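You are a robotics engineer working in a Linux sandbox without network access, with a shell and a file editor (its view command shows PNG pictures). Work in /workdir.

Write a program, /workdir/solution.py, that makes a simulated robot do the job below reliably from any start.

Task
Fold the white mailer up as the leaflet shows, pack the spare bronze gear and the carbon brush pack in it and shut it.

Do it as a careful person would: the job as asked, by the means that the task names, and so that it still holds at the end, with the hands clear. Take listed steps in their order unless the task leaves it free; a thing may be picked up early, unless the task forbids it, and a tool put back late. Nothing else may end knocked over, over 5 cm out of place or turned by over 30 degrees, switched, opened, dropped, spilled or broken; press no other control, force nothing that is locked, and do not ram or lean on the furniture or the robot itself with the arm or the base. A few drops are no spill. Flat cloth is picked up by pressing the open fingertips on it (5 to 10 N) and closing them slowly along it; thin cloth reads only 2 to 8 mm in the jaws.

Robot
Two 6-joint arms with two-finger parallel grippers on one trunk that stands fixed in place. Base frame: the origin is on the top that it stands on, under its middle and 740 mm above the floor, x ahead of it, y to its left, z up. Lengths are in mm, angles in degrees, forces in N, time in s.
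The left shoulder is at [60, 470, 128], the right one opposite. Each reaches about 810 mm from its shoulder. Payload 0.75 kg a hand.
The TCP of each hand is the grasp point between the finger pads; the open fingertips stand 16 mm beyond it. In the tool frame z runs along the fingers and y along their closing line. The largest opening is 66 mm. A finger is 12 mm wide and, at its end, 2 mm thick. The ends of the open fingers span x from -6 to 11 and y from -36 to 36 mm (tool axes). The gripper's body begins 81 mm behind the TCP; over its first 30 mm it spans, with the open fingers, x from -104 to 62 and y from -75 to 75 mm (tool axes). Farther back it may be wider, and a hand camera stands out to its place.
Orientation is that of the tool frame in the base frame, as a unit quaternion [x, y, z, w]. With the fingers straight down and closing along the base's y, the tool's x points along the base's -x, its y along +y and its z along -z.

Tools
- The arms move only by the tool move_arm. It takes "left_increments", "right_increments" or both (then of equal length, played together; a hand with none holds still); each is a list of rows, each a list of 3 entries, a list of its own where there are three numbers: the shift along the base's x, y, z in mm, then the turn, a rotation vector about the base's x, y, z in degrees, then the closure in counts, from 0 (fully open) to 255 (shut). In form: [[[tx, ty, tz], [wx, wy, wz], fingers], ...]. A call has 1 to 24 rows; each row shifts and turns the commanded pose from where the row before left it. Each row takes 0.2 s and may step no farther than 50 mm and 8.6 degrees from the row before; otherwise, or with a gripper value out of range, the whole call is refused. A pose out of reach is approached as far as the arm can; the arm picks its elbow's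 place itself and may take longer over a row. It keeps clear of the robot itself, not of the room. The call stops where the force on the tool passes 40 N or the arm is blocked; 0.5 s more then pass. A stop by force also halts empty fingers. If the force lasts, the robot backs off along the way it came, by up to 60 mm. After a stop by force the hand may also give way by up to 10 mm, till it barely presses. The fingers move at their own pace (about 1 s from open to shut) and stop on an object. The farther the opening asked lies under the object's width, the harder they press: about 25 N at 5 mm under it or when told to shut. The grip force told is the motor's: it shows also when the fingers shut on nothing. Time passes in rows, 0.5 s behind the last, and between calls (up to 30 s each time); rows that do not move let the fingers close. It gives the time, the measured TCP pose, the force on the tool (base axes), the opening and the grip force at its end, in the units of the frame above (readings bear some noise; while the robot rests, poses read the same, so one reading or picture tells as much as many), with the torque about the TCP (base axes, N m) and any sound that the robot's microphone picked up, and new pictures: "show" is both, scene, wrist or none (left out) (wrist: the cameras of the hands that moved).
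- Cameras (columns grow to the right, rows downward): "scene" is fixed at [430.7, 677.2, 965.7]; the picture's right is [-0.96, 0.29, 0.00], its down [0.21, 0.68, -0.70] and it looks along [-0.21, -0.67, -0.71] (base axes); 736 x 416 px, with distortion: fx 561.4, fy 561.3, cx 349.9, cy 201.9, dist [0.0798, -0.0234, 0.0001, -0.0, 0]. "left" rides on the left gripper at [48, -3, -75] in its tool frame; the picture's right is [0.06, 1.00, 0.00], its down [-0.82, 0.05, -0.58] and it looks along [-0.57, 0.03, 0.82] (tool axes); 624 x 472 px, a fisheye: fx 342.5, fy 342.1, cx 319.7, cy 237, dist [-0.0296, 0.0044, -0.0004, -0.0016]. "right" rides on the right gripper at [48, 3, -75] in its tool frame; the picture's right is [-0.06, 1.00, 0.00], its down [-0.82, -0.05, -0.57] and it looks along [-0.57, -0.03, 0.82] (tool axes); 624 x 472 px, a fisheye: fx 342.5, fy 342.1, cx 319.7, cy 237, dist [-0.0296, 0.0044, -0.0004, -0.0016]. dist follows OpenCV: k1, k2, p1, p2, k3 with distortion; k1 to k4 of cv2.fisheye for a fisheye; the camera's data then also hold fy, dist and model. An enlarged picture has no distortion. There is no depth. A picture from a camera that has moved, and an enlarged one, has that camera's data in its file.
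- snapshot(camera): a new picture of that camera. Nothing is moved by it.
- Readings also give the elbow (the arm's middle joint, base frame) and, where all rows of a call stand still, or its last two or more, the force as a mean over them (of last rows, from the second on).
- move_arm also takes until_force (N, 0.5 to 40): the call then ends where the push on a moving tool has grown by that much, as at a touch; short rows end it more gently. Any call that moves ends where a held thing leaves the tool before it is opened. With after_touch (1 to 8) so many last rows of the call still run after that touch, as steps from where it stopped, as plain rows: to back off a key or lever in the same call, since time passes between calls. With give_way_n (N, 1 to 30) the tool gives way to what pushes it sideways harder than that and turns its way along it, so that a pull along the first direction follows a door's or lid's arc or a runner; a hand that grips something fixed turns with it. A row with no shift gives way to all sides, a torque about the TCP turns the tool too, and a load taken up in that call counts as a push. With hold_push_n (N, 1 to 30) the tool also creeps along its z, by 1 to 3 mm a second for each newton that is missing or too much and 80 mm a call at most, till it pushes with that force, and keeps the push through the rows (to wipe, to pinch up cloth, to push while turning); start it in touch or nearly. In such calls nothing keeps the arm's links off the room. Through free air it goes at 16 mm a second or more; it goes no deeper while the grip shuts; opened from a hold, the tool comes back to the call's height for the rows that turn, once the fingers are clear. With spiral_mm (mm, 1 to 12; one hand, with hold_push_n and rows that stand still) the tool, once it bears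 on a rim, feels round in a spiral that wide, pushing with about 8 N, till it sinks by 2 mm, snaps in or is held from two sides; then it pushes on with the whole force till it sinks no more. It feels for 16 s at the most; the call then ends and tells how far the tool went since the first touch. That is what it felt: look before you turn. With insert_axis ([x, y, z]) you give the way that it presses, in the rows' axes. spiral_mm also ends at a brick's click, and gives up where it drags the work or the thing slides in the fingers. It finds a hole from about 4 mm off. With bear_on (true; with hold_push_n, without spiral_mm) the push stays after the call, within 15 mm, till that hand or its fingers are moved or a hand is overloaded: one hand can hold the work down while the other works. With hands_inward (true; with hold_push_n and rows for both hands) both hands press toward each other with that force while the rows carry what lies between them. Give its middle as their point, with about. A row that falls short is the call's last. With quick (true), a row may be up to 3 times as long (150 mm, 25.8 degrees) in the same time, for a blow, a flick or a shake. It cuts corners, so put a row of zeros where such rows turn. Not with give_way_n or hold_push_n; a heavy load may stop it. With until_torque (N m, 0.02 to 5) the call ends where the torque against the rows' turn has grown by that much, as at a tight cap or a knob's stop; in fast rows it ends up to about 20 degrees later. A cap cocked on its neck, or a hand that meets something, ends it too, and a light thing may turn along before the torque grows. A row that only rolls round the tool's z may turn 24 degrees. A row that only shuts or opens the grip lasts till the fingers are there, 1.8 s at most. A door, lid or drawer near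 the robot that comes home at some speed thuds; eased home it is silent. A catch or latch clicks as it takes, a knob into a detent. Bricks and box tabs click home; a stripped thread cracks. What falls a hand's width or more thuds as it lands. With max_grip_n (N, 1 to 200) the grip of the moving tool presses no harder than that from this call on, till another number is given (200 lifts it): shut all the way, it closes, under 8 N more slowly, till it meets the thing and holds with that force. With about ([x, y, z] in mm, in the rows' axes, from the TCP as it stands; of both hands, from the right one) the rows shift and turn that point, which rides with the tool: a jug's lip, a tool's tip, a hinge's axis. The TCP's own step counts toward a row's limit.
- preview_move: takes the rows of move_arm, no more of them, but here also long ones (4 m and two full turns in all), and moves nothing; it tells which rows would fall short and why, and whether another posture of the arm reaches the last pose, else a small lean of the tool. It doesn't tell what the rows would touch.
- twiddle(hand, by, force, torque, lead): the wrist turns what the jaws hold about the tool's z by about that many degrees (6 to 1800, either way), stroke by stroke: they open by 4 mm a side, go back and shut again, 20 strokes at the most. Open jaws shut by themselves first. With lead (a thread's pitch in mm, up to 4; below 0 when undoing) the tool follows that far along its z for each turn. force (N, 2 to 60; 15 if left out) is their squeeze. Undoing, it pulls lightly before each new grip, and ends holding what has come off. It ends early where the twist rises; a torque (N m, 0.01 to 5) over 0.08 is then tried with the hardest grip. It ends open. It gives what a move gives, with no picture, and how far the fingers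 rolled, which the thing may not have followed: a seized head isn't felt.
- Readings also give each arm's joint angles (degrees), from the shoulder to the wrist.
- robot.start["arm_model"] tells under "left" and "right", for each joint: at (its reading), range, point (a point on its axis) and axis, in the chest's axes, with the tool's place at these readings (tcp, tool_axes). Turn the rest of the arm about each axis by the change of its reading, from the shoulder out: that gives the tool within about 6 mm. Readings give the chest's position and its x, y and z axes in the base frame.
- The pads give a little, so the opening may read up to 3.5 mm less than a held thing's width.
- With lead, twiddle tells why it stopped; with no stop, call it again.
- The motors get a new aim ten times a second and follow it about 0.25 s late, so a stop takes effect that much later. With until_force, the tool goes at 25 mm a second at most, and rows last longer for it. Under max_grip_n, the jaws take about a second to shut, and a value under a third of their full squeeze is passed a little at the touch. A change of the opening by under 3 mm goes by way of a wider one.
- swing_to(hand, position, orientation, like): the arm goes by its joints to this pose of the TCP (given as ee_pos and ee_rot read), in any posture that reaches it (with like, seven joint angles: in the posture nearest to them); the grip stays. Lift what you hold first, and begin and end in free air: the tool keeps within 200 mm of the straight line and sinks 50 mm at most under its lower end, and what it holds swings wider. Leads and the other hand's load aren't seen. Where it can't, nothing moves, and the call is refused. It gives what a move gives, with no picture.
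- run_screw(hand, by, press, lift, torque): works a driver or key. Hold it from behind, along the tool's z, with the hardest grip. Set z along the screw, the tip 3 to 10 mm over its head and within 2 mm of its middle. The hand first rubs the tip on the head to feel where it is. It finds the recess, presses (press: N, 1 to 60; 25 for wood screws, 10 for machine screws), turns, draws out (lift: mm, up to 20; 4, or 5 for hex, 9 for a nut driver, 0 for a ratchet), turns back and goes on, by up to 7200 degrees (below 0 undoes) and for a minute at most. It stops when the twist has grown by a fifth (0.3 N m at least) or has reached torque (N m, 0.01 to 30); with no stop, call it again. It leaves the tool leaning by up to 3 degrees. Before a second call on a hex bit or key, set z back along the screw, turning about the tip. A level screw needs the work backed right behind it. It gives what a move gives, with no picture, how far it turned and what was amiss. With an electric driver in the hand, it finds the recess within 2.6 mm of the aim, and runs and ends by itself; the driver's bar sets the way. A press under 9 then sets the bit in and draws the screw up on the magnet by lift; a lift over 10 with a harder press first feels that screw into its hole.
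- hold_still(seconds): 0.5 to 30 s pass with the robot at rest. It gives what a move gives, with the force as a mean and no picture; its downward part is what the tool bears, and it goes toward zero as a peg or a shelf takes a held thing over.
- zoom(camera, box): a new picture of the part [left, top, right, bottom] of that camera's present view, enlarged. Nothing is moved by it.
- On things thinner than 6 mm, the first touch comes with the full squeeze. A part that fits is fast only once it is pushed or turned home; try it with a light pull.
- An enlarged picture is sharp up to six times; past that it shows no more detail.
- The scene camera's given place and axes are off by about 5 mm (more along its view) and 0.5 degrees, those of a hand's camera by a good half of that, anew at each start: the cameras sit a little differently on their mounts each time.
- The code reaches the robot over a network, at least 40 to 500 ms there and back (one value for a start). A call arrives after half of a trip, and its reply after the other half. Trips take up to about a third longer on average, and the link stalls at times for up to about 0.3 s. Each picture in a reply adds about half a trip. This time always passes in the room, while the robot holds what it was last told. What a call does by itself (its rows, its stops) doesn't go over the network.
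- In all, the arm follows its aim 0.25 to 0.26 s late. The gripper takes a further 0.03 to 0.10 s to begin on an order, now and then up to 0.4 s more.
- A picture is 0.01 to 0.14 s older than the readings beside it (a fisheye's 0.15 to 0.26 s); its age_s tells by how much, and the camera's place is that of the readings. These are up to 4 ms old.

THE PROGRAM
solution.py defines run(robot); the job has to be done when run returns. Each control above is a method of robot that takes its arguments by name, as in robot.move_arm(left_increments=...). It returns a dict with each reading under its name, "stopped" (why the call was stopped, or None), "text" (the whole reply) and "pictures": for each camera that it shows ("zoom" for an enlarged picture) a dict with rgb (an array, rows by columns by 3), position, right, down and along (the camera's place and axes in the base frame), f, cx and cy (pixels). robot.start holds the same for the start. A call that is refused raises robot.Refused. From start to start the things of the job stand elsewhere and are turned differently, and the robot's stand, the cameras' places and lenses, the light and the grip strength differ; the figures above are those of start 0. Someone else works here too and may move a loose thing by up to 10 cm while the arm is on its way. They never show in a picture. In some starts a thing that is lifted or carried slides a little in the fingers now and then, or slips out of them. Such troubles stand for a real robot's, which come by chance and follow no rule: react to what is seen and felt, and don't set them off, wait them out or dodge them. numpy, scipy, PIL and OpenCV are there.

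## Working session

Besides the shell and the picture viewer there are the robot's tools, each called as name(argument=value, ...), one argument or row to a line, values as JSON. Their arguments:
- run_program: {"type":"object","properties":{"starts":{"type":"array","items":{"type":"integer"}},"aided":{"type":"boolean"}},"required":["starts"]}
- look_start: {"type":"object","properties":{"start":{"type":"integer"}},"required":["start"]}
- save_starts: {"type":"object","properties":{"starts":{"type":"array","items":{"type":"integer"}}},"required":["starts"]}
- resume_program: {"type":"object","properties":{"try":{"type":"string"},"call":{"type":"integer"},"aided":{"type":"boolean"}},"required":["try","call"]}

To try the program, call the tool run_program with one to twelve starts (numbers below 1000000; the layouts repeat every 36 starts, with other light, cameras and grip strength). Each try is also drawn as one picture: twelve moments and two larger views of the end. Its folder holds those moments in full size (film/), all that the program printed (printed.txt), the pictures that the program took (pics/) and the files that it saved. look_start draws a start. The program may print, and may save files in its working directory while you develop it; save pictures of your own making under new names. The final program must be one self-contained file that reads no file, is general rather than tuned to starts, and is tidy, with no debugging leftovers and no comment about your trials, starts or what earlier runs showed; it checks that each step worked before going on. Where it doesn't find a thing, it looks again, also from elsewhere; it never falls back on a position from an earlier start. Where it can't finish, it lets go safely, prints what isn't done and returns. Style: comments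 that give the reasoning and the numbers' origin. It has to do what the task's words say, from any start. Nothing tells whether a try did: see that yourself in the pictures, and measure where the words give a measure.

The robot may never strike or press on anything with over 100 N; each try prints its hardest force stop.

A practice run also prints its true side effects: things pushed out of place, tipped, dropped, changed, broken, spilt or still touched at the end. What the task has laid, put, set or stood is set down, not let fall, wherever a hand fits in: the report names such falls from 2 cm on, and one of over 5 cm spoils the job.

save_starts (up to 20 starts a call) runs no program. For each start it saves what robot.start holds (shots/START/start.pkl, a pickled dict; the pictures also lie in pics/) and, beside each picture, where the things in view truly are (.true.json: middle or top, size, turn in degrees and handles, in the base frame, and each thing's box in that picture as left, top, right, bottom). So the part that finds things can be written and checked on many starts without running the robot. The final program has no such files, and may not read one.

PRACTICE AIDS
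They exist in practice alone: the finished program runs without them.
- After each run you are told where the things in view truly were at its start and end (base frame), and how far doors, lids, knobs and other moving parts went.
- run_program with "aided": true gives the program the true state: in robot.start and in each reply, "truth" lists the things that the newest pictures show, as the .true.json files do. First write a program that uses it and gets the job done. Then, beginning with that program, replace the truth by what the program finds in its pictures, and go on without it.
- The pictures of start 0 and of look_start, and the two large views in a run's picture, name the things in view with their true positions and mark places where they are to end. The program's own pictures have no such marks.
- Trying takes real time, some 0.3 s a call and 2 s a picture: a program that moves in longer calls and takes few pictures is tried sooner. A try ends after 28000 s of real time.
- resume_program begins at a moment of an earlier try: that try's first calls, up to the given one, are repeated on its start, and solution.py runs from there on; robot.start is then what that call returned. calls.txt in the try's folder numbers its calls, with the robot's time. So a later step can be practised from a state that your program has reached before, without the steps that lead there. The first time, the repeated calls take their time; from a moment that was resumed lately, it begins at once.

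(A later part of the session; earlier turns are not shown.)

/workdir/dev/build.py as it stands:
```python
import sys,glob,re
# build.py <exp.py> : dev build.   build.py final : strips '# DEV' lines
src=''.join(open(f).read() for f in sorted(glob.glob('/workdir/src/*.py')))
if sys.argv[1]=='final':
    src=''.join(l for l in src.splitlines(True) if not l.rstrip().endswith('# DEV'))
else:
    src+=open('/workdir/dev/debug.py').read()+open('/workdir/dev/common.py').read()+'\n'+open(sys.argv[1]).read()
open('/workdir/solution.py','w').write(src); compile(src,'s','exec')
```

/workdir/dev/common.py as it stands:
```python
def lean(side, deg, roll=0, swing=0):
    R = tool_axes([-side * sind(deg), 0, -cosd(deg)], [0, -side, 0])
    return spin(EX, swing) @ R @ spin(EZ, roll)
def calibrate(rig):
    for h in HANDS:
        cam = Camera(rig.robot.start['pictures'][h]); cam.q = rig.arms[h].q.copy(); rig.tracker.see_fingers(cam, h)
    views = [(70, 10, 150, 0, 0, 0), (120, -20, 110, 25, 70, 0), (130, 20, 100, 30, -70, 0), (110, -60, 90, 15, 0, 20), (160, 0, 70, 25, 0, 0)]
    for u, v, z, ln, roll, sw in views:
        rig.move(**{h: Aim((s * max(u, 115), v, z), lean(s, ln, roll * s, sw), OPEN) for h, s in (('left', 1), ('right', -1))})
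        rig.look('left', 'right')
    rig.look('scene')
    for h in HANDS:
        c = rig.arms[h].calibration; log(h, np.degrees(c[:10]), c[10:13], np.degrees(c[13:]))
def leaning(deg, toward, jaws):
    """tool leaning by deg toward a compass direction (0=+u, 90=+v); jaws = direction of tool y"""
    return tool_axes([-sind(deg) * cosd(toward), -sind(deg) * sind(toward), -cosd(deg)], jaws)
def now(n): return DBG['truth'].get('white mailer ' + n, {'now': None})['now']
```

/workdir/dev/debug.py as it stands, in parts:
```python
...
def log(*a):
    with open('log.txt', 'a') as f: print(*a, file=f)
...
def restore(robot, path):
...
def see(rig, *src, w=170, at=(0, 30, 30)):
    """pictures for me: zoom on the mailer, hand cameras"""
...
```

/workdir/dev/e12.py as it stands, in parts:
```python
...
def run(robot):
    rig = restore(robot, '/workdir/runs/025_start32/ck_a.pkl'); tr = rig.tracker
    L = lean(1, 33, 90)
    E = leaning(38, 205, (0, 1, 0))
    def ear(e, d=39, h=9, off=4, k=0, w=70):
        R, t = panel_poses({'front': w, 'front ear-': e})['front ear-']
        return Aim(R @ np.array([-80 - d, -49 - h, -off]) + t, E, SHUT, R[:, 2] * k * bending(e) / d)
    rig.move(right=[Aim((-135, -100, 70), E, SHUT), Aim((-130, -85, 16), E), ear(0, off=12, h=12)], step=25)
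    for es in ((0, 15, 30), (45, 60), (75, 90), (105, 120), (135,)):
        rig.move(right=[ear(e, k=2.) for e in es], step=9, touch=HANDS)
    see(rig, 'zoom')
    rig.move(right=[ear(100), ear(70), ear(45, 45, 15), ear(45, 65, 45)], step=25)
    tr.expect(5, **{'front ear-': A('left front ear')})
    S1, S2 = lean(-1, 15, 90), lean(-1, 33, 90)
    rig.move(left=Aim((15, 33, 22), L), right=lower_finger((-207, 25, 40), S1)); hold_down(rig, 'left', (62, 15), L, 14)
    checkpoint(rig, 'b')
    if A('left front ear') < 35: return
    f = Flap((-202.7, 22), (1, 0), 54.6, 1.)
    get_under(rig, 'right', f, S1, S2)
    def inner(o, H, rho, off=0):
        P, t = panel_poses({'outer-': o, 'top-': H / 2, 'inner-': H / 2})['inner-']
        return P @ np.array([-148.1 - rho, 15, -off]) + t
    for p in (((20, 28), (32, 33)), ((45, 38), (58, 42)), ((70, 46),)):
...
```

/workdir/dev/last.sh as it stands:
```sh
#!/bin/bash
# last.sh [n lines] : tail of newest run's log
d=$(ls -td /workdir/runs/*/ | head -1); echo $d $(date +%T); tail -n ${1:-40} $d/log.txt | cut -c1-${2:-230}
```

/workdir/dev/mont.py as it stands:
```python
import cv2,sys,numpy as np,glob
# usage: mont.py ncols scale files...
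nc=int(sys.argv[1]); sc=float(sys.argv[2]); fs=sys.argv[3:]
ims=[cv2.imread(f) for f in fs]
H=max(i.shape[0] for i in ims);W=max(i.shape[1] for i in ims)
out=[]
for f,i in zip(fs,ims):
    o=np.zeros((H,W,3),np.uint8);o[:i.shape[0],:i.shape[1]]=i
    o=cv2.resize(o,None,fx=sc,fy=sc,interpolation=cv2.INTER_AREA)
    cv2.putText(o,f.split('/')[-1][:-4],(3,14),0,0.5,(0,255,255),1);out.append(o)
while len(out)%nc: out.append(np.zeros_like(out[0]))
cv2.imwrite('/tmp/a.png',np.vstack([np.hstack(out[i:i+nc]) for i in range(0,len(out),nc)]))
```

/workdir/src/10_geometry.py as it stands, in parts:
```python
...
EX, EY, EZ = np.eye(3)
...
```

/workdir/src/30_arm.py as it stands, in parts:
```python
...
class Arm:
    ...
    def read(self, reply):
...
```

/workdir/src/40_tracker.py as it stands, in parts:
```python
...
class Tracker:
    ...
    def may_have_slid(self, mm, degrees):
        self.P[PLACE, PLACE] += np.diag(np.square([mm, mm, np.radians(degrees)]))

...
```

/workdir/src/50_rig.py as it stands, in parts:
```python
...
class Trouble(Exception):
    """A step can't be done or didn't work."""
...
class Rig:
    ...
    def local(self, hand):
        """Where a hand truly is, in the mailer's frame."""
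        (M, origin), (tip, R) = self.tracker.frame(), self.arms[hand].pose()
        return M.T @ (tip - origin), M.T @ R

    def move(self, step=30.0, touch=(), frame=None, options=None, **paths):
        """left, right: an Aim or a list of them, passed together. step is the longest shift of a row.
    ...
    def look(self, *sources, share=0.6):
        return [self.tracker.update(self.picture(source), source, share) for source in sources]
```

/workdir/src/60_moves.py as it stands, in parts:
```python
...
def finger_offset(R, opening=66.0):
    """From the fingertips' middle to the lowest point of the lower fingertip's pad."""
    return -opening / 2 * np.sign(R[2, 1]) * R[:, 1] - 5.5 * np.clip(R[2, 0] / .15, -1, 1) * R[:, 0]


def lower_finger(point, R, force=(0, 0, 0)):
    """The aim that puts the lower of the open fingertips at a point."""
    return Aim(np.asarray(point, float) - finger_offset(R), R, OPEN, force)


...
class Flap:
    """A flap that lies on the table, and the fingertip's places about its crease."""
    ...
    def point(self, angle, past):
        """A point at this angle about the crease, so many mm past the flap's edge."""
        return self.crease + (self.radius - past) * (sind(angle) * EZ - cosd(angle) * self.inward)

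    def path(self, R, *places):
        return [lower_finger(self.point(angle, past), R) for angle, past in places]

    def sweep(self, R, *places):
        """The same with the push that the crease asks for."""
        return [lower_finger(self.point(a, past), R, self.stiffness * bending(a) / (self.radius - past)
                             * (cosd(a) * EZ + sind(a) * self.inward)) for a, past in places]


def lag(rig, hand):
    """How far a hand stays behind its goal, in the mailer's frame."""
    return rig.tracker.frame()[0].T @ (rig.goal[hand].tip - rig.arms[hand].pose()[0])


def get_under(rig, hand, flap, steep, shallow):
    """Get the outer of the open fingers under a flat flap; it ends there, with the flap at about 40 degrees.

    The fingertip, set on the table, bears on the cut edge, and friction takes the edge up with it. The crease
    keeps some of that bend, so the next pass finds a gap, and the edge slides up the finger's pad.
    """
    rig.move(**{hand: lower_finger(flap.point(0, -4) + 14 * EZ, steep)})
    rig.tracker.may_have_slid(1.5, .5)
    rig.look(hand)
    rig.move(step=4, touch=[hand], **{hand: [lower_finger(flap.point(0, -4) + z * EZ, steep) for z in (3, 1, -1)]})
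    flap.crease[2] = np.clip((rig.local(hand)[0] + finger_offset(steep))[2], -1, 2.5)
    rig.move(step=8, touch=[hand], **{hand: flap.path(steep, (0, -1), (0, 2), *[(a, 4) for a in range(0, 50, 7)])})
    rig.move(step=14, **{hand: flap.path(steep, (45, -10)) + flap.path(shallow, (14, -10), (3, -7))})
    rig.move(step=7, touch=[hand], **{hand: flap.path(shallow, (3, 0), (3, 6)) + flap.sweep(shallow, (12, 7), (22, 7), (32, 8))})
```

View /tmp/a.png

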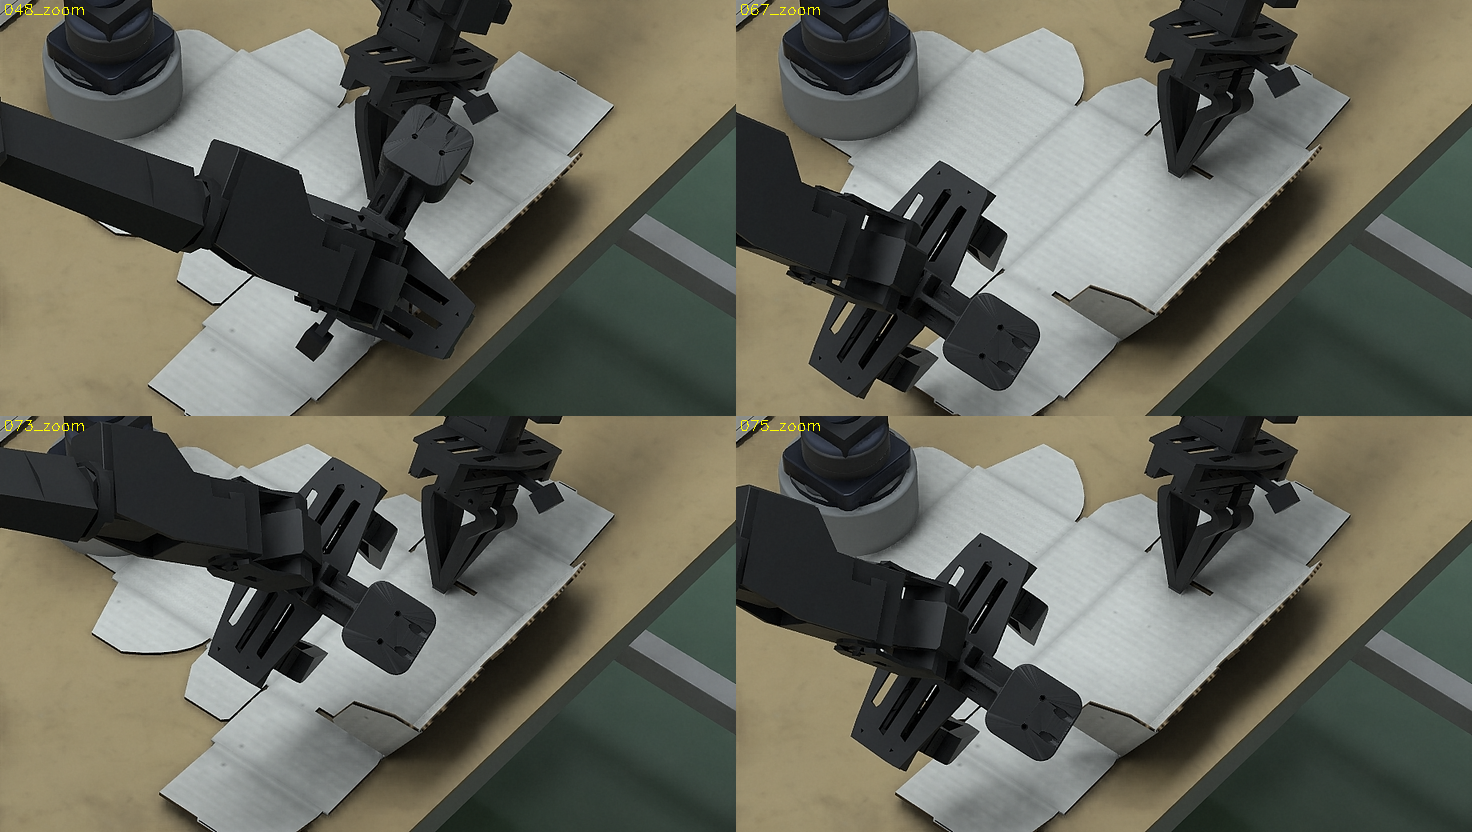

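```bash
cd /workdir
cat > dev/e13.py <<'E'
@guarded
def run(robot):
    rig = restore(robot, '/workdir/runs/027_start32/ck_b.pkl'); tr = rig.tracker
    S1 = lean(-1, 15, 90); h = 'right'
    f = Flap((-202.7, 22), (1, 0), 54.6, 1.)
    rig.move(right=lower_finger(f.point(0, -4) + 14 * EZ, S1)); tr.may_have_slid(1.5, .5); rig.look(h)
    for v, deep, past, out in ((22, 1, 4, 4), (-20, 2, 4, 4), (25, 1, 7, 4), (-25, 2, 7, 4), (20, 0, 4, 4), (-22, 3, 7, 6), (22, 2, 7, 7)):
        f = Flap((-202.7, v), (1, 0), 54.6, 1.)
        log('---', v, deep, past, out)
        rig.move(right=lower_finger(f.point(0, -out) + 8 * EZ, S1), step=15)
        rig.move(step=4, touch=[h], right=[lower_finger(f.point(0, -out) + z * EZ, S1) for z in (3, 1, -1.5)])
        z0 = np.clip((rig.local(h)[0] + finger_offset(S1))[2], -1, 2.5)
        rig.move(step=8, touch=[h], right=[lower_finger(f.point(0, p) + (z0 - deep) * EZ, S1) for p in (-out, 0, past)])
        rig.move(step=8, touch=[h], right=[lower_finger(f.point(0, past) + (z0 + z) * EZ, S1) for z in (-deep / 2, 0, 1.5, 4, 7)])
        rig.move(step=8, touch=[h], right=[lower_finger(f.point(0, p) + (z0 + z) * EZ, S1) for p, z in ((past, 3), (past, -1), (-2, -1), (-8, 4))])
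E
python3 dev/build.py dev/e13.py
```

```text
(no output)
```

resume_program(
  try="027_start32",
  call=41,
  aided=true,
)

```text
start 32: the program ran to its end; ended at 112 s after 37 calls; force stops 1, the hardest at 40 N; side effects: spares box is still touched; picture: runs/028_start32/film.png
truly, at the start (base frame, mm): white mailer middle [247.0, 25.0, 2.0], turned 93.0 degrees; spare bronze gear middle [277.0, -340.0, 8.0], turned -72.0 degrees; white mailer inside top [243.0, 25.0, 3.0], turned 93.0 degrees; carbon brush pack middle [60.0, -215.0, 9.0], turned 138.0 degrees; white mailer front wall middle [325.0, 29.0, 2.0], turned to 0.0 degrees (shut 90.0, open 0.0); white mailer left front ear middle [329.0, -72.0, 2.0], turned to -0.0 degrees (shut 90.0, open 0.0); white mailer left outer wall middle [253.0, -87.0, 2.0], turned to -0.0 degrees (shut 90.0, open 0.0); white mailer left wall top middle [254.0, -119.0, 2.0], turned to -0.0 degrees (shut 90.0, open 0.0); white mailer back wall middle [169.0, 22.0, 2.0], turned to -0.0 degrees (shut 90.0, open 0.0); white mailer left back ear middle [176.0, -79.0, 2.0], turned to 0.0 degrees (shut 90.0, open 0.0); white mailer left inner wall middle [256.0, -151.0, 2.0], turned to -0.0 degrees (shut 90.0, open 0.0); white mailer right front ear middle [319.0, 130.0, 2.0], turned to -0.0 degrees (shut 90.0, open 0.0); white mailer right outer wall middle [242.0, 138.0, 2.0], turned to -0.0 degrees (shut 90.0, open 0.0); white mailer right back ear middle [166.0, 123.0, 2.0], turned to 0.0 degrees (shut 90.0, open 0.0); white mailer right wall top middle [240.0, 170.0, 2.0], turned to -0.0 degrees (shut 90.0, open 0.0); white mailer lid middle [93.0, 18.0, 2.0], turned to -0.0 degrees (shut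 90.0, open 0.0)
truly, at the end (base frame, mm): white mailer middle [245.0, 34.0, 2.0], turned 92.0 degrees; spare bronze gear middle [277.0, -340.0, 8.0], turned -72.0 degrees; white mailer inside top [241.0, 34.0, 3.0], turned 92.0 degrees; carbon brush pack middle [60.0, -215.0, 9.0], turned 138.0 degrees; white mailer left inner wall middle [250.0, -142.0, 2.0], turned to 0.1 degrees (shut 90.0, open 0.0); white mailer right outer wall middle [242.0, 147.0, 2.0], turned to 0.0 degrees (shut 90.0, open 0.0); white mailer left wall top middle [249.0, -111.0, 2.0], turned to 0.2 degrees (shut 90.0, open 0.0); white mailer right back ear middle [166.0, 133.0, 2.0], turned to 0.1 degrees (shut 90.0, open 0.0); white mailer right wall top middle [241.0, 179.0, 2.0], turned to -0.0 degrees (shut 90.0, open 0.0); white mailer left outer wall middle [248.0, -78.0, 2.0], turned to -0.0 degrees (shut 90.0, open 0.0); white mailer right front ear middle [305.0, 137.0, 25.0], turned to -0.1 degrees (shut 90.0, open 0.0); white mailer back wall middle [167.0, 32.0, 2.0], turned to 0.0 degrees (shut 90.0, open 0.0); white mailer front wall middle [309.0, 36.0, 26.0], turned to 59.3 degrees (shut 90.0, open 0.0); white mailer left back ear middle [171.0, -69.0, 2.0], turned to 0.0 degrees (shut 90.0, open 0.0); white mailer right inner wall middle [240.0, 210.0, 2.0], turned to -0.0 degrees (shut 90.0, open 0.0); white mailer left front ear middle [293.0, -51.0, 36.0], turned to 72.7 degrees (shut 90.0, open 0.0)
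truly, parts that move: white mailer front wall turns from 90 (shut) to 0 (open) degrees: 0 at the start, 0 to 79.1 on the way, 59.3 at the end; white mailer left front ear turns from 90 (shut) to 0 (open) degrees: -0 at the start, -0.1 to 143.2 on the way, 72.7 at the end; white mailer left outer wall turns from 90 (shut) to 0 (open) degrees: -0 at the start, -0 to 2.3 on the way, -0 at the end; white mailer left wall top turns from 90 (shut) to 0 (open) degrees: -0 at the start, -0 to 1.2 on the way, 0.2 at the end; white mailer back wall turns from 90 (shut) to 0 (open) degrees: -0 at the start, -0 to 0.3 on the way, 0 at the end; white mailer left back ear turns from 90 (shut) to 0 (open) degrees: 0 at the start, 0 to 0 on the way, 0 at the end; white mailer left inner wall turns from 90 (shut) to 0 (open) degrees: -0 at the start, -0.1 to 0.9 on the way, 0.1 at the end; white mailer right front ear turns from 90 (shut) to 0 (open) degrees: -0 at the start, -0.1 to -0 on the way, -0.1 at the end
```

```bash
cd /workdir; dev/last.sh 60 | sed 's/front=59 fe-=73//' | cut -c1-150
```

```text
/workdir/runs/028_start32/ 12:19:23
#42 61s/36 R[-175.9   24.1   21.1] e[-1.1  2.1 -1.5] F[2 0 4] | M(243,27,2) y91 t0 
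#43 match right 81/106 ok (248.4,30.0) y90.3 sd[1.3 1.3] front=60~1 fe-=73~5 | M(243,27,2) y91 t0 
--- 22 1 4 4
#44 62s/40 R[-174.4   22.9   14.6] e[ 0.4  0.9 -1.9] F[ 1 -2  4] | M(243,27,2) y91 t0 
#45 63s/42 R[-175.    21.3    9.4] e[-0.2 -0.7  2.4] F[-1  2 11] | M(243,27,2) y91 t0 
#46 64s/45 R[-172.    19.7    8.9] e[-5.2 -2.3  0.5] F[-17   6  10] | M(243,27,2) y91 t0 
#47 66s/49 R[-171.9   19.1   16. ] e[-5.1 -2.9 -0.4] F[-3 -1 -9] | M(243,27,2) y91 t0  o-=2 t-=1
#48 67s/52 R[-179.4   21.3   15.4] e[-0.6 -0.7  2. ] F[10 -5 -5] | M(243,28,2) y91 t0 
--- -20 2 4 4
#49 69s/55 R[-175.4  -21.1   17.6] e[-0.6 -1.1  1.1] F[-6  5  1] | M(243,28,2) y91 t0 
#50 70s/57 R[-174.4  -20.1    9.3] e[ 0.4 -0.1  2.2] F[-2  1 14] | M(243,28,2) y91 t0 
#51 72s/60 R[-174.   -21.2    8.7] e[-7.2 -1.2  1.4] F[-18  11  15] | M(243,28,2) y91 t0 
#52 73s/64 R[-171.1  -21.5   14.5] e[-4.2 -1.5 -1.8] F[-4  1 -9] | M(244,28,2) y91 t0  o-=2
#53 74s/67 R[-177.6  -20.9   13.4] e[ 1.3 -0.9  0.1] F[ 9 -6 -6] | M(244,28,2) y91 t0 
--- 25 1 7 4
#54 76s/70 R[-174.5   23.7   17.1] e[ 0.3 -1.3  0.5] F[ 9 -7 -4] | M(244,28,2) y91 t0 
#55 78s/72 R[-174.3   24.6    9.5] e[ 0.5 -0.4  2.4] F[-6  4 13] | M(244,28,2) y91 t0 
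#56 79s/75 R[-171.6   23.2    8.6] e[-7.8 -1.8  0.1] F[-22   8  16] | M(244,28,2) y91 t0 
#57 80s/79 R[-171.5   23.5   11. ] e[-7.7 -1.5 -5.4] F[-4 -1 -8] | M(244,28,2) y91 t0  o-=1
#58 82s/82 R[-177.9   24.8   13. ] e[ 0.9 -0.2 -0.5] F[10 -4 -5] | M(244,28,2) y91 t0 
--- -25 2 7 4
#59 84s/85 R[-174.1  -24.7   16.2] e[ 0.7  0.3 -0.4] F[-7  6  1] | M(244,28,2) y91 t0 
#60 85s/88 R[-174.8  -25.4    9.3] e[ 0.  -0.4  2.3] F[ 0 -2 12] | M(244,28,2) y91 t0 
#61 86s/91 R[-171.6  -27.     9. ] e[-7.8 -2.   1.7] F[-17   9  12] | M(244,28,2) y91 t0 
#62 88s/94 R[-170.3  -27.    13.7] e[-6.5 -2.  -2.6] F[-5  0 -9] | M(244,28,2) y92 t0  o-=2
#63 89s/97 R[-179.3  -25.2   13.7] e[-0.5 -0.2  0.4] F[ 8 -6 -6] | M(244,28,2) y92 t0 
--- 20 0 4 4
#64 91s/101 R[-173.9   19.4   16.7] e[ 0.9 -0.6  0.1] F[ 9 -7 -4] | M(244,28,2) y92 t0 
#65 92s/103 R[-175.3   19.9    9.1] e[-0.5 -0.1  2. ] F[-2 -1 14] | M(244,28,2) y92 t0 
#66 94s/105 R[-171.7   20.     8.9] e[-4.9  0.  -0.2] F[-14   7   8] | M(244,28,2) y92 t0 
#67 95s/108 R[-171.4   20.    13.3] e[-4.6  0.  -2.8] F[-3  0 -8] | M(244,28,2) y92 t0  o-=2
#68 97s/112 R[-179.6   19.8   13. ] e[-0.8 -0.2 -0.1] F[ 9 -5 -6] | M(244,28,2) y92 t0 
--- -22 3 7 6
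#69 98s/115 R[-176.7  -21.1   16.7] e[0.2 0.9 0.2] F[-7  6  0] | M(244,28,2) y92 t0 
#70 100s/117 R[-177.2  -22.     9.3] e[-0.4 -0.   2.2] F[-4  4 11] | M(244,28,2) y92 t0 
#71 101s/119 R[-174.8  -24.2    8.6] e[-10.9  -2.2   2.3] F[-15   9   4] | M(244,28,2) y92 t0 
#72 102s/123 R[-170.   -25.1   13.3] e[-6.2 -3.1 -2.9] F[-5 -1 -9] | M(245,28,2) y92 t0  o-=2
#73 104s/126 R[-178.6  -21.5   14. ] e[0.2 0.5 0.7] F[ 9 -6 -6] | M(245,29,2) y92 t0 
--- 22 2 7 7
#74 105s/129 R[-179.1   22.    16.7] e[-1.3 -0.   0.1] F[ 9 -5 -4] | M(245,29,2) y92 t0 
#75 107s/131 R[-177.6   23.     9.3] e[0.2 1.  2.3] F[-1  0 16] | M(245,29,2) y92 t0 
   ! stopped in row 3 (right hand): the force on the tool passed its limit at 40 N (the readings are from after the stop); the commanded pose is now t
#76 108s/135 R[-175.    20.8    8.4] e[0. 0. 0.] F[ 5 -3  5] | M(245,28,2) y92 t0 
#77 110s/139 R[-160.1   20.7   22. ] e[ 3.8 -1.3  5.7] F[ 2  1 -8] | M(245,34,2) y92 t0 
#78 112s/141 R[-176.1   20.2   18. ] e[ 2.7 -1.8  4.7] F[ 9 -5 -6] | M(245,34,2) y92 t0 
```

```bash
cd /workdir
python3 - <<'E'
s=open('/workdir/src/60_moves.py').read()
i=s.index('def get_under')
s=s[:i]+'''def catch_edge(rig, hand, flap, R):
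    """Set the outer of the open fingers on the table and bring it to bear on a flat flap's cut edge."""
    rig.move(**{hand: lower_finger(flap.point(0, -4) + 14 * EZ, R)})
    rig.tracker.may_have_slid(1.5, .5)
    rig.look(hand)
    rig.move(step=4, touch=[hand], **{hand: [lower_finger(flap.point(0, -4) + z * EZ, R) for z in (3, 1, -1.5)]})
    flap.crease[2] = np.clip((rig.local(hand)[0] + finger_offset(R))[2], -1, 2.5)
    rig.move(step=8, touch=[hand], **{hand: [lower_finger(flap.point(0, past) - EZ, R) for past in (-4, 0, 4)]})


def get_under(rig, hand, flap, steep, shallow):
    """Get the outer of the open fingers under a flat flap; it ends there, with the flap at about 30 degrees.

    The fingertip, set on the table, bears on the cut edge, and friction takes the edge up with it. The crease
    keeps some of that bend, so the next pass finds a gap, and the edge lies on the finger's pad.
    """
    catch_edge(rig, hand, flap, steep)
    rig.move(step=8, touch=[hand], **{hand: flap.path(steep, *[(a, 4) for a in (0, 2, 7, 14, 21, 28, 35, 42)])})
    rig.move(step=14, **{hand: flap.path(steep, (42, -10)) + flap.path(shallow, (14, -10), (3, -7))})
    rig.move(step=7, touch=[hand], **{hand: flap.path(shallow, (2, 0), (2, 4)) + flap.sweep(shallow, (12, 5), (22, 6), (32, 8))})
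'''
open('/workdir/src/60_moves.py','w').write(s)
s=open('/workdir/dev/e12.py').read()
a=s.index('    E = leaning'); b=s.index("    f = Flap((-202.7")
s=s[:a]+"    S1, S2 = lean(-1, 15, 90), lean(-1, 33, 90)\n"+s[b:]
s=s.replace('025_start32/ck_a','027_start32/ck_b').replace("    S3 = ","    if o < 10: return\n    S3 = ")
open('/workdir/dev/e14.py','w').write(s)
E
python3 dev/build.py dev/e14.py
```

```text
(no output)
```

resume_program(
  try="027_start32",
  call=41,
  aided=true,
)

```text
start 32: the program ran to its end; ended at 77 s after 12 calls; force stops 0; side effects: spares box is still touched; picture: runs/029_start32/film.png
truly, at the start (base frame, mm): white mailer middle [247.0, 25.0, 2.0], turned 93.0 degrees; spare bronze gear middle [277.0, -340.0, 8.0], turned -72.0 degrees; white mailer inside top [243.0, 25.0, 3.0], turned 93.0 degrees; carbon brush pack middle [60.0, -215.0, 9.0], turned 138.0 degrees; white mailer front wall middle [325.0, 29.0, 2.0], turned to 0.0 degrees (shut 90.0, open 0.0); white mailer left front ear middle [329.0, -72.0, 2.0], turned to -0.0 degrees (shut 90.0, open 0.0); white mailer left outer wall middle [253.0, -87.0, 2.0], turned to -0.0 degrees (shut 90.0, open 0.0); white mailer left wall top middle [254.0, -119.0, 2.0], turned to -0.0 degrees (shut 90.0, open 0.0); white mailer back wall middle [169.0, 22.0, 2.0], turned to -0.0 degrees (shut 90.0, open 0.0); white mailer left back ear middle [176.0, -79.0, 2.0], turned to 0.0 degrees (shut 90.0, open 0.0); white mailer left inner wall middle [256.0, -151.0, 2.0], turned to -0.0 degrees (shut 90.0, open 0.0); white mailer right front ear middle [319.0, 130.0, 2.0], turned to -0.0 degrees (shut 90.0, open 0.0); white mailer right outer wall middle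 [242.0, 138.0, 2.0], turned to -0.0 degrees (shut 90.0, open 0.0); white mailer right back ear middle [166.0, 123.0, 2.0], turned to 0.0 degrees (shut 90.0, open 0.0); white mailer right wall top middle [240.0, 170.0, 2.0], turned to -0.0 degrees (shut 90.0, open 0.0); white mailer lid middle [93.0, 18.0, 2.0], turned to -0.0 degrees (shut 90.0, open 0.0)
truly, at the end (base frame, mm): white mailer middle [245.0, 29.0, 2.0], turned 92.0 degrees; spare bronze gear middle [277.0, -340.0, 8.0], turned -72.0 degrees; white mailer inside top [241.0, 28.0, 3.0], turned 92.0 degrees; carbon brush pack middle [60.0, -215.0, 9.0], turned 138.0 degrees; white mailer right outer wall middle [241.0, 141.0, 2.0], turned to 0.1 degrees (shut 90.0, open 0.0); white mailer left inner wall middle [250.0, -147.0, 7.0], turned to 13.2 degrees (shut 90.0, open 0.0); white mailer right back ear middle [165.0, 127.0, 2.0], turned to 0.1 degrees (shut 90.0, open 0.0); white mailer left wall top middle [249.0, -116.0, 2.0], turned to -1.5 degrees (shut 90.0, open 0.0); white mailer right wall top middle [240.0, 173.0, 2.0], turned to -0.0 degrees (shut 90.0, open 0.0); white mailer right front ear middle [305.0, 132.0, 25.0], turned to -0.1 degrees (shut 90.0, open 0.0); white mailer left outer wall middle [248.0, -84.0, 2.0], turned to 0.1 degrees (shut 90.0, open 0.0); white mailer back wall middle [167.0, 26.0, 2.0], turned to 0.0 degrees (shut 90.0, open 0.0); white mailer front wall middle [308.0, 31.0, 26.0], turned to 59.3 degrees (shut 90.0, open 0.0); white mailer right inner wall middle [239.0, 205.0, 2.0], turned to -0.0 degrees (shut 90.0, open 0.0); white mailer left front ear middle [293.0, -56.0, 36.0], turned to 72.8 degrees (shut 90.0, open 0.0); white mailer left back ear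 middle [172.0, -75.0, 2.0], turned to 0.0 degrees (shut 90.0, open 0.0)
truly, parts that move: white mailer front wall turns from 90 (shut) to 0 (open) degrees: 0 at the start, 0 to 59.3 on the way, 59.3 at the end; white mailer left front ear turns from 90 (shut) to 0 (open) degrees: -0 at the start, -0 to 72.8 on the way, 72.8 at the end; white mailer left outer wall turns from 90 (shut) to 0 (open) degrees: -0 at the start, -0.1 to 0.9 on the way, 0.1 at the end; white mailer left wall top turns from 90 (shut) to 0 (open) degrees: -0 at the start, -1.5 to 7.9 on the way, -1.5 at the end; white mailer back wall turns from 90 (shut) to 0 (open) degrees: -0 at the start, -0 to -0 on the way, 0 at the end; white mailer left back ear turns from 90 (shut) to 0 (open) degrees: 0 at the start, 0 to 0 on the way, 0 at the end; white mailer left inner wall turns from 90 (shut) to 0 (open) degrees: -0 at the start, -0.4 to 13.2 on the way, 13.2 at the end; white mailer right front ear turns from 90 (shut) to 0 (open) degrees: -0 at the start, -0.1 to -0 on the way, -0.1 at the end
```

```bash
cd /workdir; dev/last.sh 60 | cut -c1-170;  python3 dev/mont.py 2 1 runs/029_start32/pics/*zoom.png
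```

```text
/workdir/runs/029_start32/ 12:21:59
#42 61s/4 R[-175.9   24.1   21.1] e[-1.1  2.1 -1.5] F[2 0 4] | M(243,27,2) y91 t0 front=59 fe-=73
#43 match right 79/106 ok (248.4,30.0) y90.3 sd[1.3 1.3] front=60~1 fe-=73~5 | M(243,27,2) y91 t0 front=59 fe-=73
#44 63s/10 R[-173.9   21.9    9.2] e[ 0.9 -0.1  2.1] F[-2  0 18] | M(243,27,2) y91 t0 front=59 fe-=73
#45 64s/12 R[-173.5   21.2    8.7] e[-6.7 -0.8  0.5] F[-20   9  17] | M(243,27,2) y91 t0 front=59 fe-=73
#46 66s/17 R[-153.4   21.7   44.1] e[ 0.5 -0.3  1.1] F[ 2 -1 -7] | M(244,28,2) y91 t0 front=59 fe-=73
#47 68s/20 R[-181.3   21.2   22.1] e[ 0.6 -0.8  0.3] F[1 0 4] | M(244,28,2) y91 t0 front=59 fe-=73
#48 70s/25 R[-173.3   17.2   36.7] e[-13.4  -4.8  -6.6] F[-19   3  -5] | M(244,28,2) y92 t0 front=59 fe-=73 t-=8 i-=10
#49 72s/30 R[-130.4   15.    95.6] e[-0.3  0.  -0.8] F[-8  4 -1] | M(245,29,2) y92 t0 front=59 fe-=73 t-=-2 i-=13
#50 74s/33 R[-80.3  14.7 120.9] e[ 0.8 -0.3 -0. ] F[-9  5 -2] | M(245,29,2) y92 t0 front=59 fe-=73 t-=-2
#51 75s/35 R[-55.8  16.1 122.3] e[ 0.5  1.1 -0.4] F[-9  5 -2] | M(245,29,2) y92 t0 front=59 fe-=73 t-=-2
#52 77s/39 R[-161.5   14.2   58.5] e[ 0.1 -0.8  0.7] F[1 0 5] | M(245,29,2) y92 t0 front=59 fe-=73 t-=-2 i-=13
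#53 see zoom | M(245,29,2) y92 t0 front=59 fe-=73 t-=-2 i-=13
== checkpoint c call 53
```

```bash
cd /workdir; python3 - <<'E'
s=open('/workdir/src/60_moves.py').read()
i=s.index('def catch_edge'); j=s.index('def get_under')
s=s[:i]+'''def catch_edge(rig, hand, flap, R):
    """Bring the outer of the open fingers to bear on a flat flap's cut edge, and lift that edge a little.

    The fingertip is set on the table and strained toward the edge. As the load comes off, it slides up to the edge.
    """
    for out in (3, 4, 2, 5):
        rig.move(**{hand: lower_finger(flap.point(0, -out) + 12 * EZ, R)})
        rig.tracker.may_have_slid(1.5, .5)
        rig.look(hand)
        flap.crease[2] = 0
        rig.move(step=4, touch=[hand], **{hand: [lower_finger(flap.point(0, -out) + z * EZ, R) for z in (3, 1, -1.5)]})
        flap.crease[2] = np.clip((rig.local(hand)[0] + finger_offset(R))[2], -1, 2.5)
        rig.move(step=8, touch=[hand], **{hand: [lower_finger(flap.point(0, past) - EZ, R) for past in (-out, 0, 4)]})
        rig.move(step=8, touch=[hand], **{hand: [lower_finger(flap.point(0, 4) + z * EZ, R)
                                                 for z in (-.6, -.3, 0, .5, 1.5, 4, 7)]})
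        held = lag(rig, hand) @ flap.inward
        if held > 2.2:
            flap.crease += (4 - held) * flap.inward
            return
    raise Trouble('a flap could not be lifted off the table')


'''+s[j:]
s=s.replace("flap.path(steep, *[(a, 4) for a in (0, 2, 7, 14, 21, 28, 35, 42)])","flap.path(steep, *[(a, 3) for a in (10, 15, 21, 28, 35, 42)])")
open('/workdir/src/60_moves.py','w').write(s)
E
python3 dev/build.py dev/e14.py
```

```text
(no output)
```

resume_program(
  try="027_start32",
  call=41,
  aided=true,
)

```text
start 32: the program ran to its end; ended at 79 s after 13 calls; force stops 0; side effects: spares box is still touched; picture: runs/030_start32/film.png
truly, at the start (base frame, mm): white mailer middle [247.0, 25.0, 2.0], turned 93.0 degrees; spare bronze gear middle [277.0, -340.0, 8.0], turned -72.0 degrees; white mailer inside top [243.0, 25.0, 3.0], turned 93.0 degrees; carbon brush pack middle [60.0, -215.0, 9.0], turned 138.0 degrees; white mailer front wall middle [325.0, 29.0, 2.0], turned to 0.0 degrees (shut 90.0, open 0.0); white mailer left front ear middle [329.0, -72.0, 2.0], turned to -0.0 degrees (shut 90.0, open 0.0); white mailer left outer wall middle [253.0, -87.0, 2.0], turned to -0.0 degrees (shut 90.0, open 0.0); white mailer left wall top middle [254.0, -119.0, 2.0], turned to -0.0 degrees (shut 90.0, open 0.0); white mailer back wall middle [169.0, 22.0, 2.0], turned to -0.0 degrees (shut 90.0, open 0.0); white mailer left back ear middle [176.0, -79.0, 2.0], turned to 0.0 degrees (shut 90.0, open 0.0); white mailer left inner wall middle [256.0, -151.0, 2.0], turned to -0.0 degrees (shut 90.0, open 0.0); white mailer right front ear middle [319.0, 130.0, 2.0], turned to -0.0 degrees (shut 90.0, open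 0.0); white mailer right outer wall middle [242.0, 138.0, 2.0], turned to -0.0 degrees (shut 90.0, open 0.0); white mailer right back ear middle [166.0, 123.0, 2.0], turned to 0.0 degrees (shut 90.0, open 0.0); white mailer right wall top middle [240.0, 170.0, 2.0], turned to -0.0 degrees (shut 90.0, open 0.0); white mailer lid middle [93.0, 18.0, 2.0], turned to -0.0 degrees (shut 90.0, open 0.0)
truly, at the end (base frame, mm): white mailer middle [244.0, 28.0, 2.0], turned 91.0 degrees; spare bronze gear middle [277.0, -340.0, 8.0], turned -72.0 degrees; white mailer inside top [240.0, 28.0, 3.0], turned 91.0 degrees; carbon brush pack middle [60.0, -215.0, 9.0], turned 138.0 degrees; white mailer right outer wall middle [241.0, 140.0, 2.0], turned to 0.1 degrees (shut 90.0, open 0.0); white mailer left inner wall middle [247.0, -149.0, 2.0], turned to 0.2 degrees (shut 90.0, open 0.0); white mailer right back ear middle [165.0, 127.0, 2.0], turned to 0.1 degrees (shut 90.0, open 0.0); white mailer left wall top middle [247.0, -117.0, 2.0], turned to -0.2 degrees (shut 90.0, open 0.0); white mailer right wall top middle [241.0, 173.0, 2.0], turned to -0.0 degrees (shut 90.0, open 0.0); white mailer right front ear middle [305.0, 130.0, 25.0], turned to -0.1 degrees (shut 90.0, open 0.0); white mailer left outer wall middle [246.0, -85.0, 2.0], turned to 0.0 degrees (shut 90.0, open 0.0); white mailer back wall middle [165.0, 26.0, 2.0], turned to 0.0 degrees (shut 90.0, open 0.0); white mailer left front ear middle [291.0, -58.0, 36.0], turned to 72.8 degrees (shut 90.0, open 0.0); white mailer front wall middle [307.0, 29.0, 26.0], turned to 59.3 degrees (shut 90.0, open 0.0); white mailer right inner wall middle [240.0, 204.0, 2.0], turned to -0.0 degrees (shut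 90.0, open 0.0); white mailer left back ear middle [169.0, -75.0, 2.0], turned to 0.0 degrees (shut 90.0, open 0.0)
truly, parts that move: white mailer front wall turns from 90 (shut) to 0 (open) degrees: 0 at the start, 0 to 59.3 on the way, 59.3 at the end; white mailer left front ear turns from 90 (shut) to 0 (open) degrees: -0 at the start, -0 to 72.8 on the way, 72.8 at the end; white mailer left outer wall turns from 90 (shut) to 0 (open) degrees: -0 at the start, -0 to 2 on the way, 0 at the end; white mailer left wall top turns from 90 (shut) to 0 (open) degrees: -0 at the start, -0.3 to 0.5 on the way, -0.2 at the end; white mailer back wall turns from 90 (shut) to 0 (open) degrees: -0 at the start, -0 to -0 on the way, 0 at the end; white mailer left back ear turns from 90 (shut) to 0 (open) degrees: 0 at the start, 0 to 0 on the way, 0 at the end; white mailer left inner wall turns from 90 (shut) to 0 (open) degrees: -0 at the start, -0.1 to 0.2 on the way, 0.2 at the end; white mailer right front ear turns from 90 (shut) to 0 (open) degrees: -0 at the start, -0.1 to -0 on the way, -0.1 at the end
```

```bash
cd /workdir; dev/last.sh 60 | cut -c1-170;  python3 dev/mont.py 2 1 runs/030_start32/pics/*zoom.png
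```

```text
/workdir/runs/030_start32/ 12:24:04
#42 61s/4 R[-174.5   24.1   18.5] e[-0.6  2.1 -2.1] F[2 0 4] | M(243,27,2) y91 t0 front=59 fe-=73
#43 match right 71/109 ok (248.7,30.3) y90.3 sd[1.3 1.3] front=59~1 fe-=73~5 | M(243,27,2) y91 t0 front=59 fe-=73
#44 63s/9 R[-173.5   22.4    9.3] e[0.4 0.4 2.3] F[-1 -1 16] | M(243,27,2) y91 t0 front=59 fe-=73
#45 64s/11 R[-172.5   21.7    9. ] e[-5.6 -0.3  0.7] F[-17   9  14] | M(243,27,2) y91 t0 front=59 fe-=73
#46 66s/16 R[-172.1   21.2   13.8] e[-5.3 -0.8 -2.5] F[-4  0 -9] | M(244,28,2) y91 t0 front=59 fe-=73 o-=2
#47 68s/19 R[-155.7   21.3   45.8] e[ 0.2 -0.7  2. ] F[ 1 -1 -7] | M(244,28,2) y91 t0 front=59 fe-=73
#48 69s/22 R[-183.8   23.5   22.2] e[-0.6  1.5  0.2] F[0 1 3] | M(244,28,2) y91 t0 front=59 fe-=73
#49 72s/26 R[-159.    20.6   45.6] e[ 2.2 -1.4  2.1] F[ 2 -2 -8] | M(244,28,2) y91 t0 front=59 fe-=73
#50 74s/30 R[-129.2   12.7   96.9] e[ 0.9 -2.3  0.5] F[-8  6 -1] | M(244,28,2) y91 t0 front=59 fe-=73
#51 76s/32 R[-80.4  13.7 120.5] e[ 0.7 -1.3 -0.4] F[-7  5 -2] | M(244,28,2) y91 t0 front=59 fe-=73
#52 77s/35 R[-54.9  14.1 122. ] e[ 1.4 -0.9 -0.8] F[-9  5 -2] | M(244,28,2) y91 t0 front=59 fe-=73
#53 79s/38 R[-159.3   12.2   57.3] e[ 2.2 -2.8 -0.5] F[ 1 -1  6] | M(244,28,2) y91 t0 front=59 fe-=73
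#54 see zoom | M(244,28,2) y91 t0 front=59 fe-=73
== checkpoint c call 54
```

```bash
cd /workdir; cat > dev/e13.py <<'E'
@guarded
def run(robot):
    rig = restore(robot, '/workdir/runs/027_start32/ck_b.pkl'); tr = rig.tracker
    S1 = lean(-1, 15, 90); h = 'right'
    f = Flap((-202.7, 22), (1, 0), 54.6, 1.)
    catch_edge(rig, h, f, S1)
    f = Flap((-202.7, 22), (1, 0), 54.6, 1.)
    for z, p in ((10, 4.3), (13, 4.8), (16, 5.5), (19, 6.3), (22, 7.3), (25, 8.5), (28, 10), (31, 12), (34, 14)):
        rig.move(step=8, touch=[h], right=lower_finger(f.point(0, p) + (z + .5) * EZ, S1))
        if z in (10, 19): see(rig, 'right')
E
python3 dev/build.py dev/e13.py
```

```text
(no output)
```

resume_program(
  try="027_start32",
  call=41,
  aided=true,
)

```text
start 32: the program ran to its end; ended at 74 s after 16 calls; force stops 0; side effects: spares box is still touched; picture: runs/031_start32/film.png
truly, at the start (base frame, mm): white mailer middle [247.0, 25.0, 2.0], turned 93.0 degrees; spare bronze gear middle [277.0, -340.0, 8.0], turned -72.0 degrees; white mailer inside top [243.0, 25.0, 3.0], turned 93.0 degrees; carbon brush pack middle [60.0, -215.0, 9.0], turned 138.0 degrees; white mailer front wall middle [325.0, 29.0, 2.0], turned to 0.0 degrees (shut 90.0, open 0.0); white mailer left front ear middle [329.0, -72.0, 2.0], turned to -0.0 degrees (shut 90.0, open 0.0); white mailer left outer wall middle [253.0, -87.0, 2.0], turned to -0.0 degrees (shut 90.0, open 0.0); white mailer left wall top middle [254.0, -119.0, 2.0], turned to -0.0 degrees (shut 90.0, open 0.0); white mailer back wall middle [169.0, 22.0, 2.0], turned to -0.0 degrees (shut 90.0, open 0.0); white mailer left back ear middle [176.0, -79.0, 2.0], turned to 0.0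 degrees (shut 90.0, open 0.0); white mailer left inner wall middle [256.0, -151.0, 2.0], turned to -0.0 degrees (shut 90.0, open 0.0); white mailer right front ear middle [319.0, 130.0, 2.0], turned to -0.0 degrees (shut 90.0, open 0.0); white mailer right outer wall middle [242.0, 138.0, 2.0], turned to -0.0 degrees (shut 90.0, open 0.0); white mailer right back ear middle [166.0, 123.0, 2.0], turned to 0.0 degrees (shut 90.0, open 0.0); white mailer right wall top middle [240.0, 170.0, 2.0], turned to -0.0 degrees (shut 90.0, open 0.0); white mailer lid middle [93.0, 18.0, 2.0], turned to -0.0 degrees (shut 90.0, open 0.0)
truly, at the end (base frame, mm): white mailer middle [244.0, 28.0, 2.0], turned 91.0 degrees; spare bronze gear middle [277.0, -340.0, 8.0], turned -72.0 degrees; white mailer inside top [240.0, 28.0, 3.0], turned 91.0 degrees; carbon brush pack middle [60.0, -215.0, 9.0], turned 138.0 degrees; white mailer right outer wall middle [241.0, 140.0, 2.0], turned to 0.1 degrees (shut 90.0, open 0.0); white mailer left wall top middle [247.0, -117.0, 2.0], turned to -0.5 degrees (shut 90.0, open 0.0); white mailer left inner wall middle [248.0, -148.0, 2.0], turned to -0.3 degrees (shut 90.0, open 0.0); white mailer right back ear middle [165.0, 127.0, 2.0], turned to 0.1 degrees (shut 90.0, open 0.0); white mailer right wall top middle [241.0, 173.0, 2.0], turned to -0.0 degrees (shut 90.0, open 0.0); white mailer left outer wall middle [246.0, -85.0, 2.0], turned to 0.6 degrees (shut 90.0, open 0.0); white mailer right front ear middle [305.0, 130.0, 25.0], turned to -0.1 degrees (shut 90.0, open 0.0); white mailer back wall middle [166.0, 26.0, 2.0], turned to 0.0 degrees (shut 90.0, open 0.0); white mailer left front ear middle [291.0, -57.0, 36.0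], turned to 72.8 degrees (shut 90.0, open 0.0); white mailer left back ear middle [170.0, -75.0, 2.0], turned to 0.0 degrees (shut 90.0, open 0.0); white mailer front wall middle [307.0, 29.0, 26.0], turned to 59.3 degrees (shut 90.0, open 0.0); white mailer right inner wall middle [240.0, 204.0, 2.0], turned to -0.0 degrees (shut 90.0, open 0.0)
truly, parts that move: white mailer front wall turns from 90 (shut) to 0 (open) degrees: 0 at the start, 0 to 59.3 on the way, 59.3 at the end; white mailer left front ear turns from 90 (shut) to 0 (open) degrees: -0 at the start, -0 to 72.8 on the way, 72.8 at the end; white mailer left outer wall turns from 90 (shut) to 0 (open) degrees: -0 at the start, -0 to 2.3 on the way, 0.6 at the end; white mailer left wall top turns from 90 (shut) to 0 (open) degrees: -0 at the start, -0.5 to 10.1 on the way, -0.5 at the end; white mailer back wall turns from 90 (shut) to 0 (open) degrees: -0 at the start, -0 to -0 on the way, 0 at the end; white mailer left back ear turns from 90 (shut) to 0 (open) degrees: 0 at the start, 0 to 0 on the way, 0 at the end; white mailer left inner wall turns from 90 (shut) to 0 (open) degrees: -0 at the start, -0.3 to 9.9 on the way, -0.3 at the end; white mailer right front ear turns from 90 (shut) to 0 (open) degrees: -0 at the start, -0.1 to -0 on the way, -0.1 at the end
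```

```bash
cd /workdir; dev/last.sh 60 | sed 's/front=59 fe-=73//' | cut -c1-170;  python3 dev/mont.py 3 1 runs/031_start32/pics/*right.png
```

```text
/workdir/runs/031_start32/ 12:26:00
#42 61s/4 R[-174.5   24.1   18.5] e[-0.6  2.1 -2.1] F[2 0 4] | M(243,27,2) y91 t0 
#43 match right 71/109 ok (248.7,30.3) y90.3 sd[1.3 1.3] front=59~1 fe-=73~5 | M(243,27,2) y91 t0 
#44 63s/8 R[-173.    21.9    9.4] e[ 0.8 -0.1  2.4] F[-1 -1 13] | M(243,27,2) y91 t0 
#45 64s/10 R[-172.4   21.3    8.9] e[-5.6 -0.7  0.6] F[-18   9  14] | M(243,27,2) y91 t0 
#46 66s/15 R[-172.    20.7   13.6] e[-5.2 -1.3 -2.7] F[-4  0 -9] | M(244,28,2) y91 t0  o-=2
#47 67s/16 R[-172.    20.6   17.2] e[-5.4 -1.4 -1.8] F[-4 -1 -9] | M(244,28,2) y91 t0  o-=2 t-=2 i-=2
#48 see right | M(244,28,2) y91 t0  o-=2 t-=2 i-=2
#49 68s/19 R[-171.5   20.8   19.6] e[-5.5 -1.2 -2.4] F[-6  1 -9] | M(244,28,2) y91 t0  o-=2 t-=3 i-=3
#50 68s/20 R[-171.1   20.8   22.6] e[-5.8 -1.2 -2.4] F[-5  0 -8] | M(244,28,2) y91 t0  o-=2 t-=4 i-=4
#51 69s/22 R[-170.5   20.5   25.5] e[-5.9 -1.5 -2.5] F[-6  1 -8] | M(244,28,2) y91 t0  o-=2 t-=6 i-=6
#52 see right | M(244,28,2) y91 t0  o-=2 t-=6 i-=6
#53 70s/25 R[-169.5   20.3   27.9] e[-6.  -1.7 -3.2] F[-6  1 -8] | M(244,28,2) y91 t0  o-=2 t-=7 i-=7
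#54 71s/27 R[-168.4   20.3   30.5] e[-6.1 -1.7 -3.6] F[-6  1 -7] | M(244,28,2) y91 t0  t-=10 i-=10
#55 72s/28 R[-162.    20.4   37.2] e[-1.2 -1.6  0.1] F[ 2 -2 -5] | M(244,28,2) y91 t0 
#56 72s/29 R[-158.   20.   41.] e[ 0.9 -2.   1. ] F[ 0 -1 -8] | M(244,28,2) y91 t0 
#57 73s/31 R[-156.7   19.9   43.8] e[ 0.1 -2.1  0.7] F[ 1 -1 -8] | M(244,28,2) y91 t0 
```

```bash
cd /workdir
python3 - <<'E'
s=open('/workdir/src/60_moves.py').read()
s=s.replace("flap.path(steep, *[(a, 3) for a in (10, 15, 21, 28, 35, 42)])","flap.path(steep, (10, 5.5), (15, 7), (21, 8.5), (28, 10), (36, 10), (45, 10))")
s=s.replace("            flap.crease += (4 - held) * flap.inward\n","")
s=s.replace("flap.path(steep, (42, -10))","flap.path(steep, (45, -10))")
open('/workdir/src/60_moves.py','w').write(s)
E
python3 dev/build.py dev/e14.py
```

```text
(no output)
```

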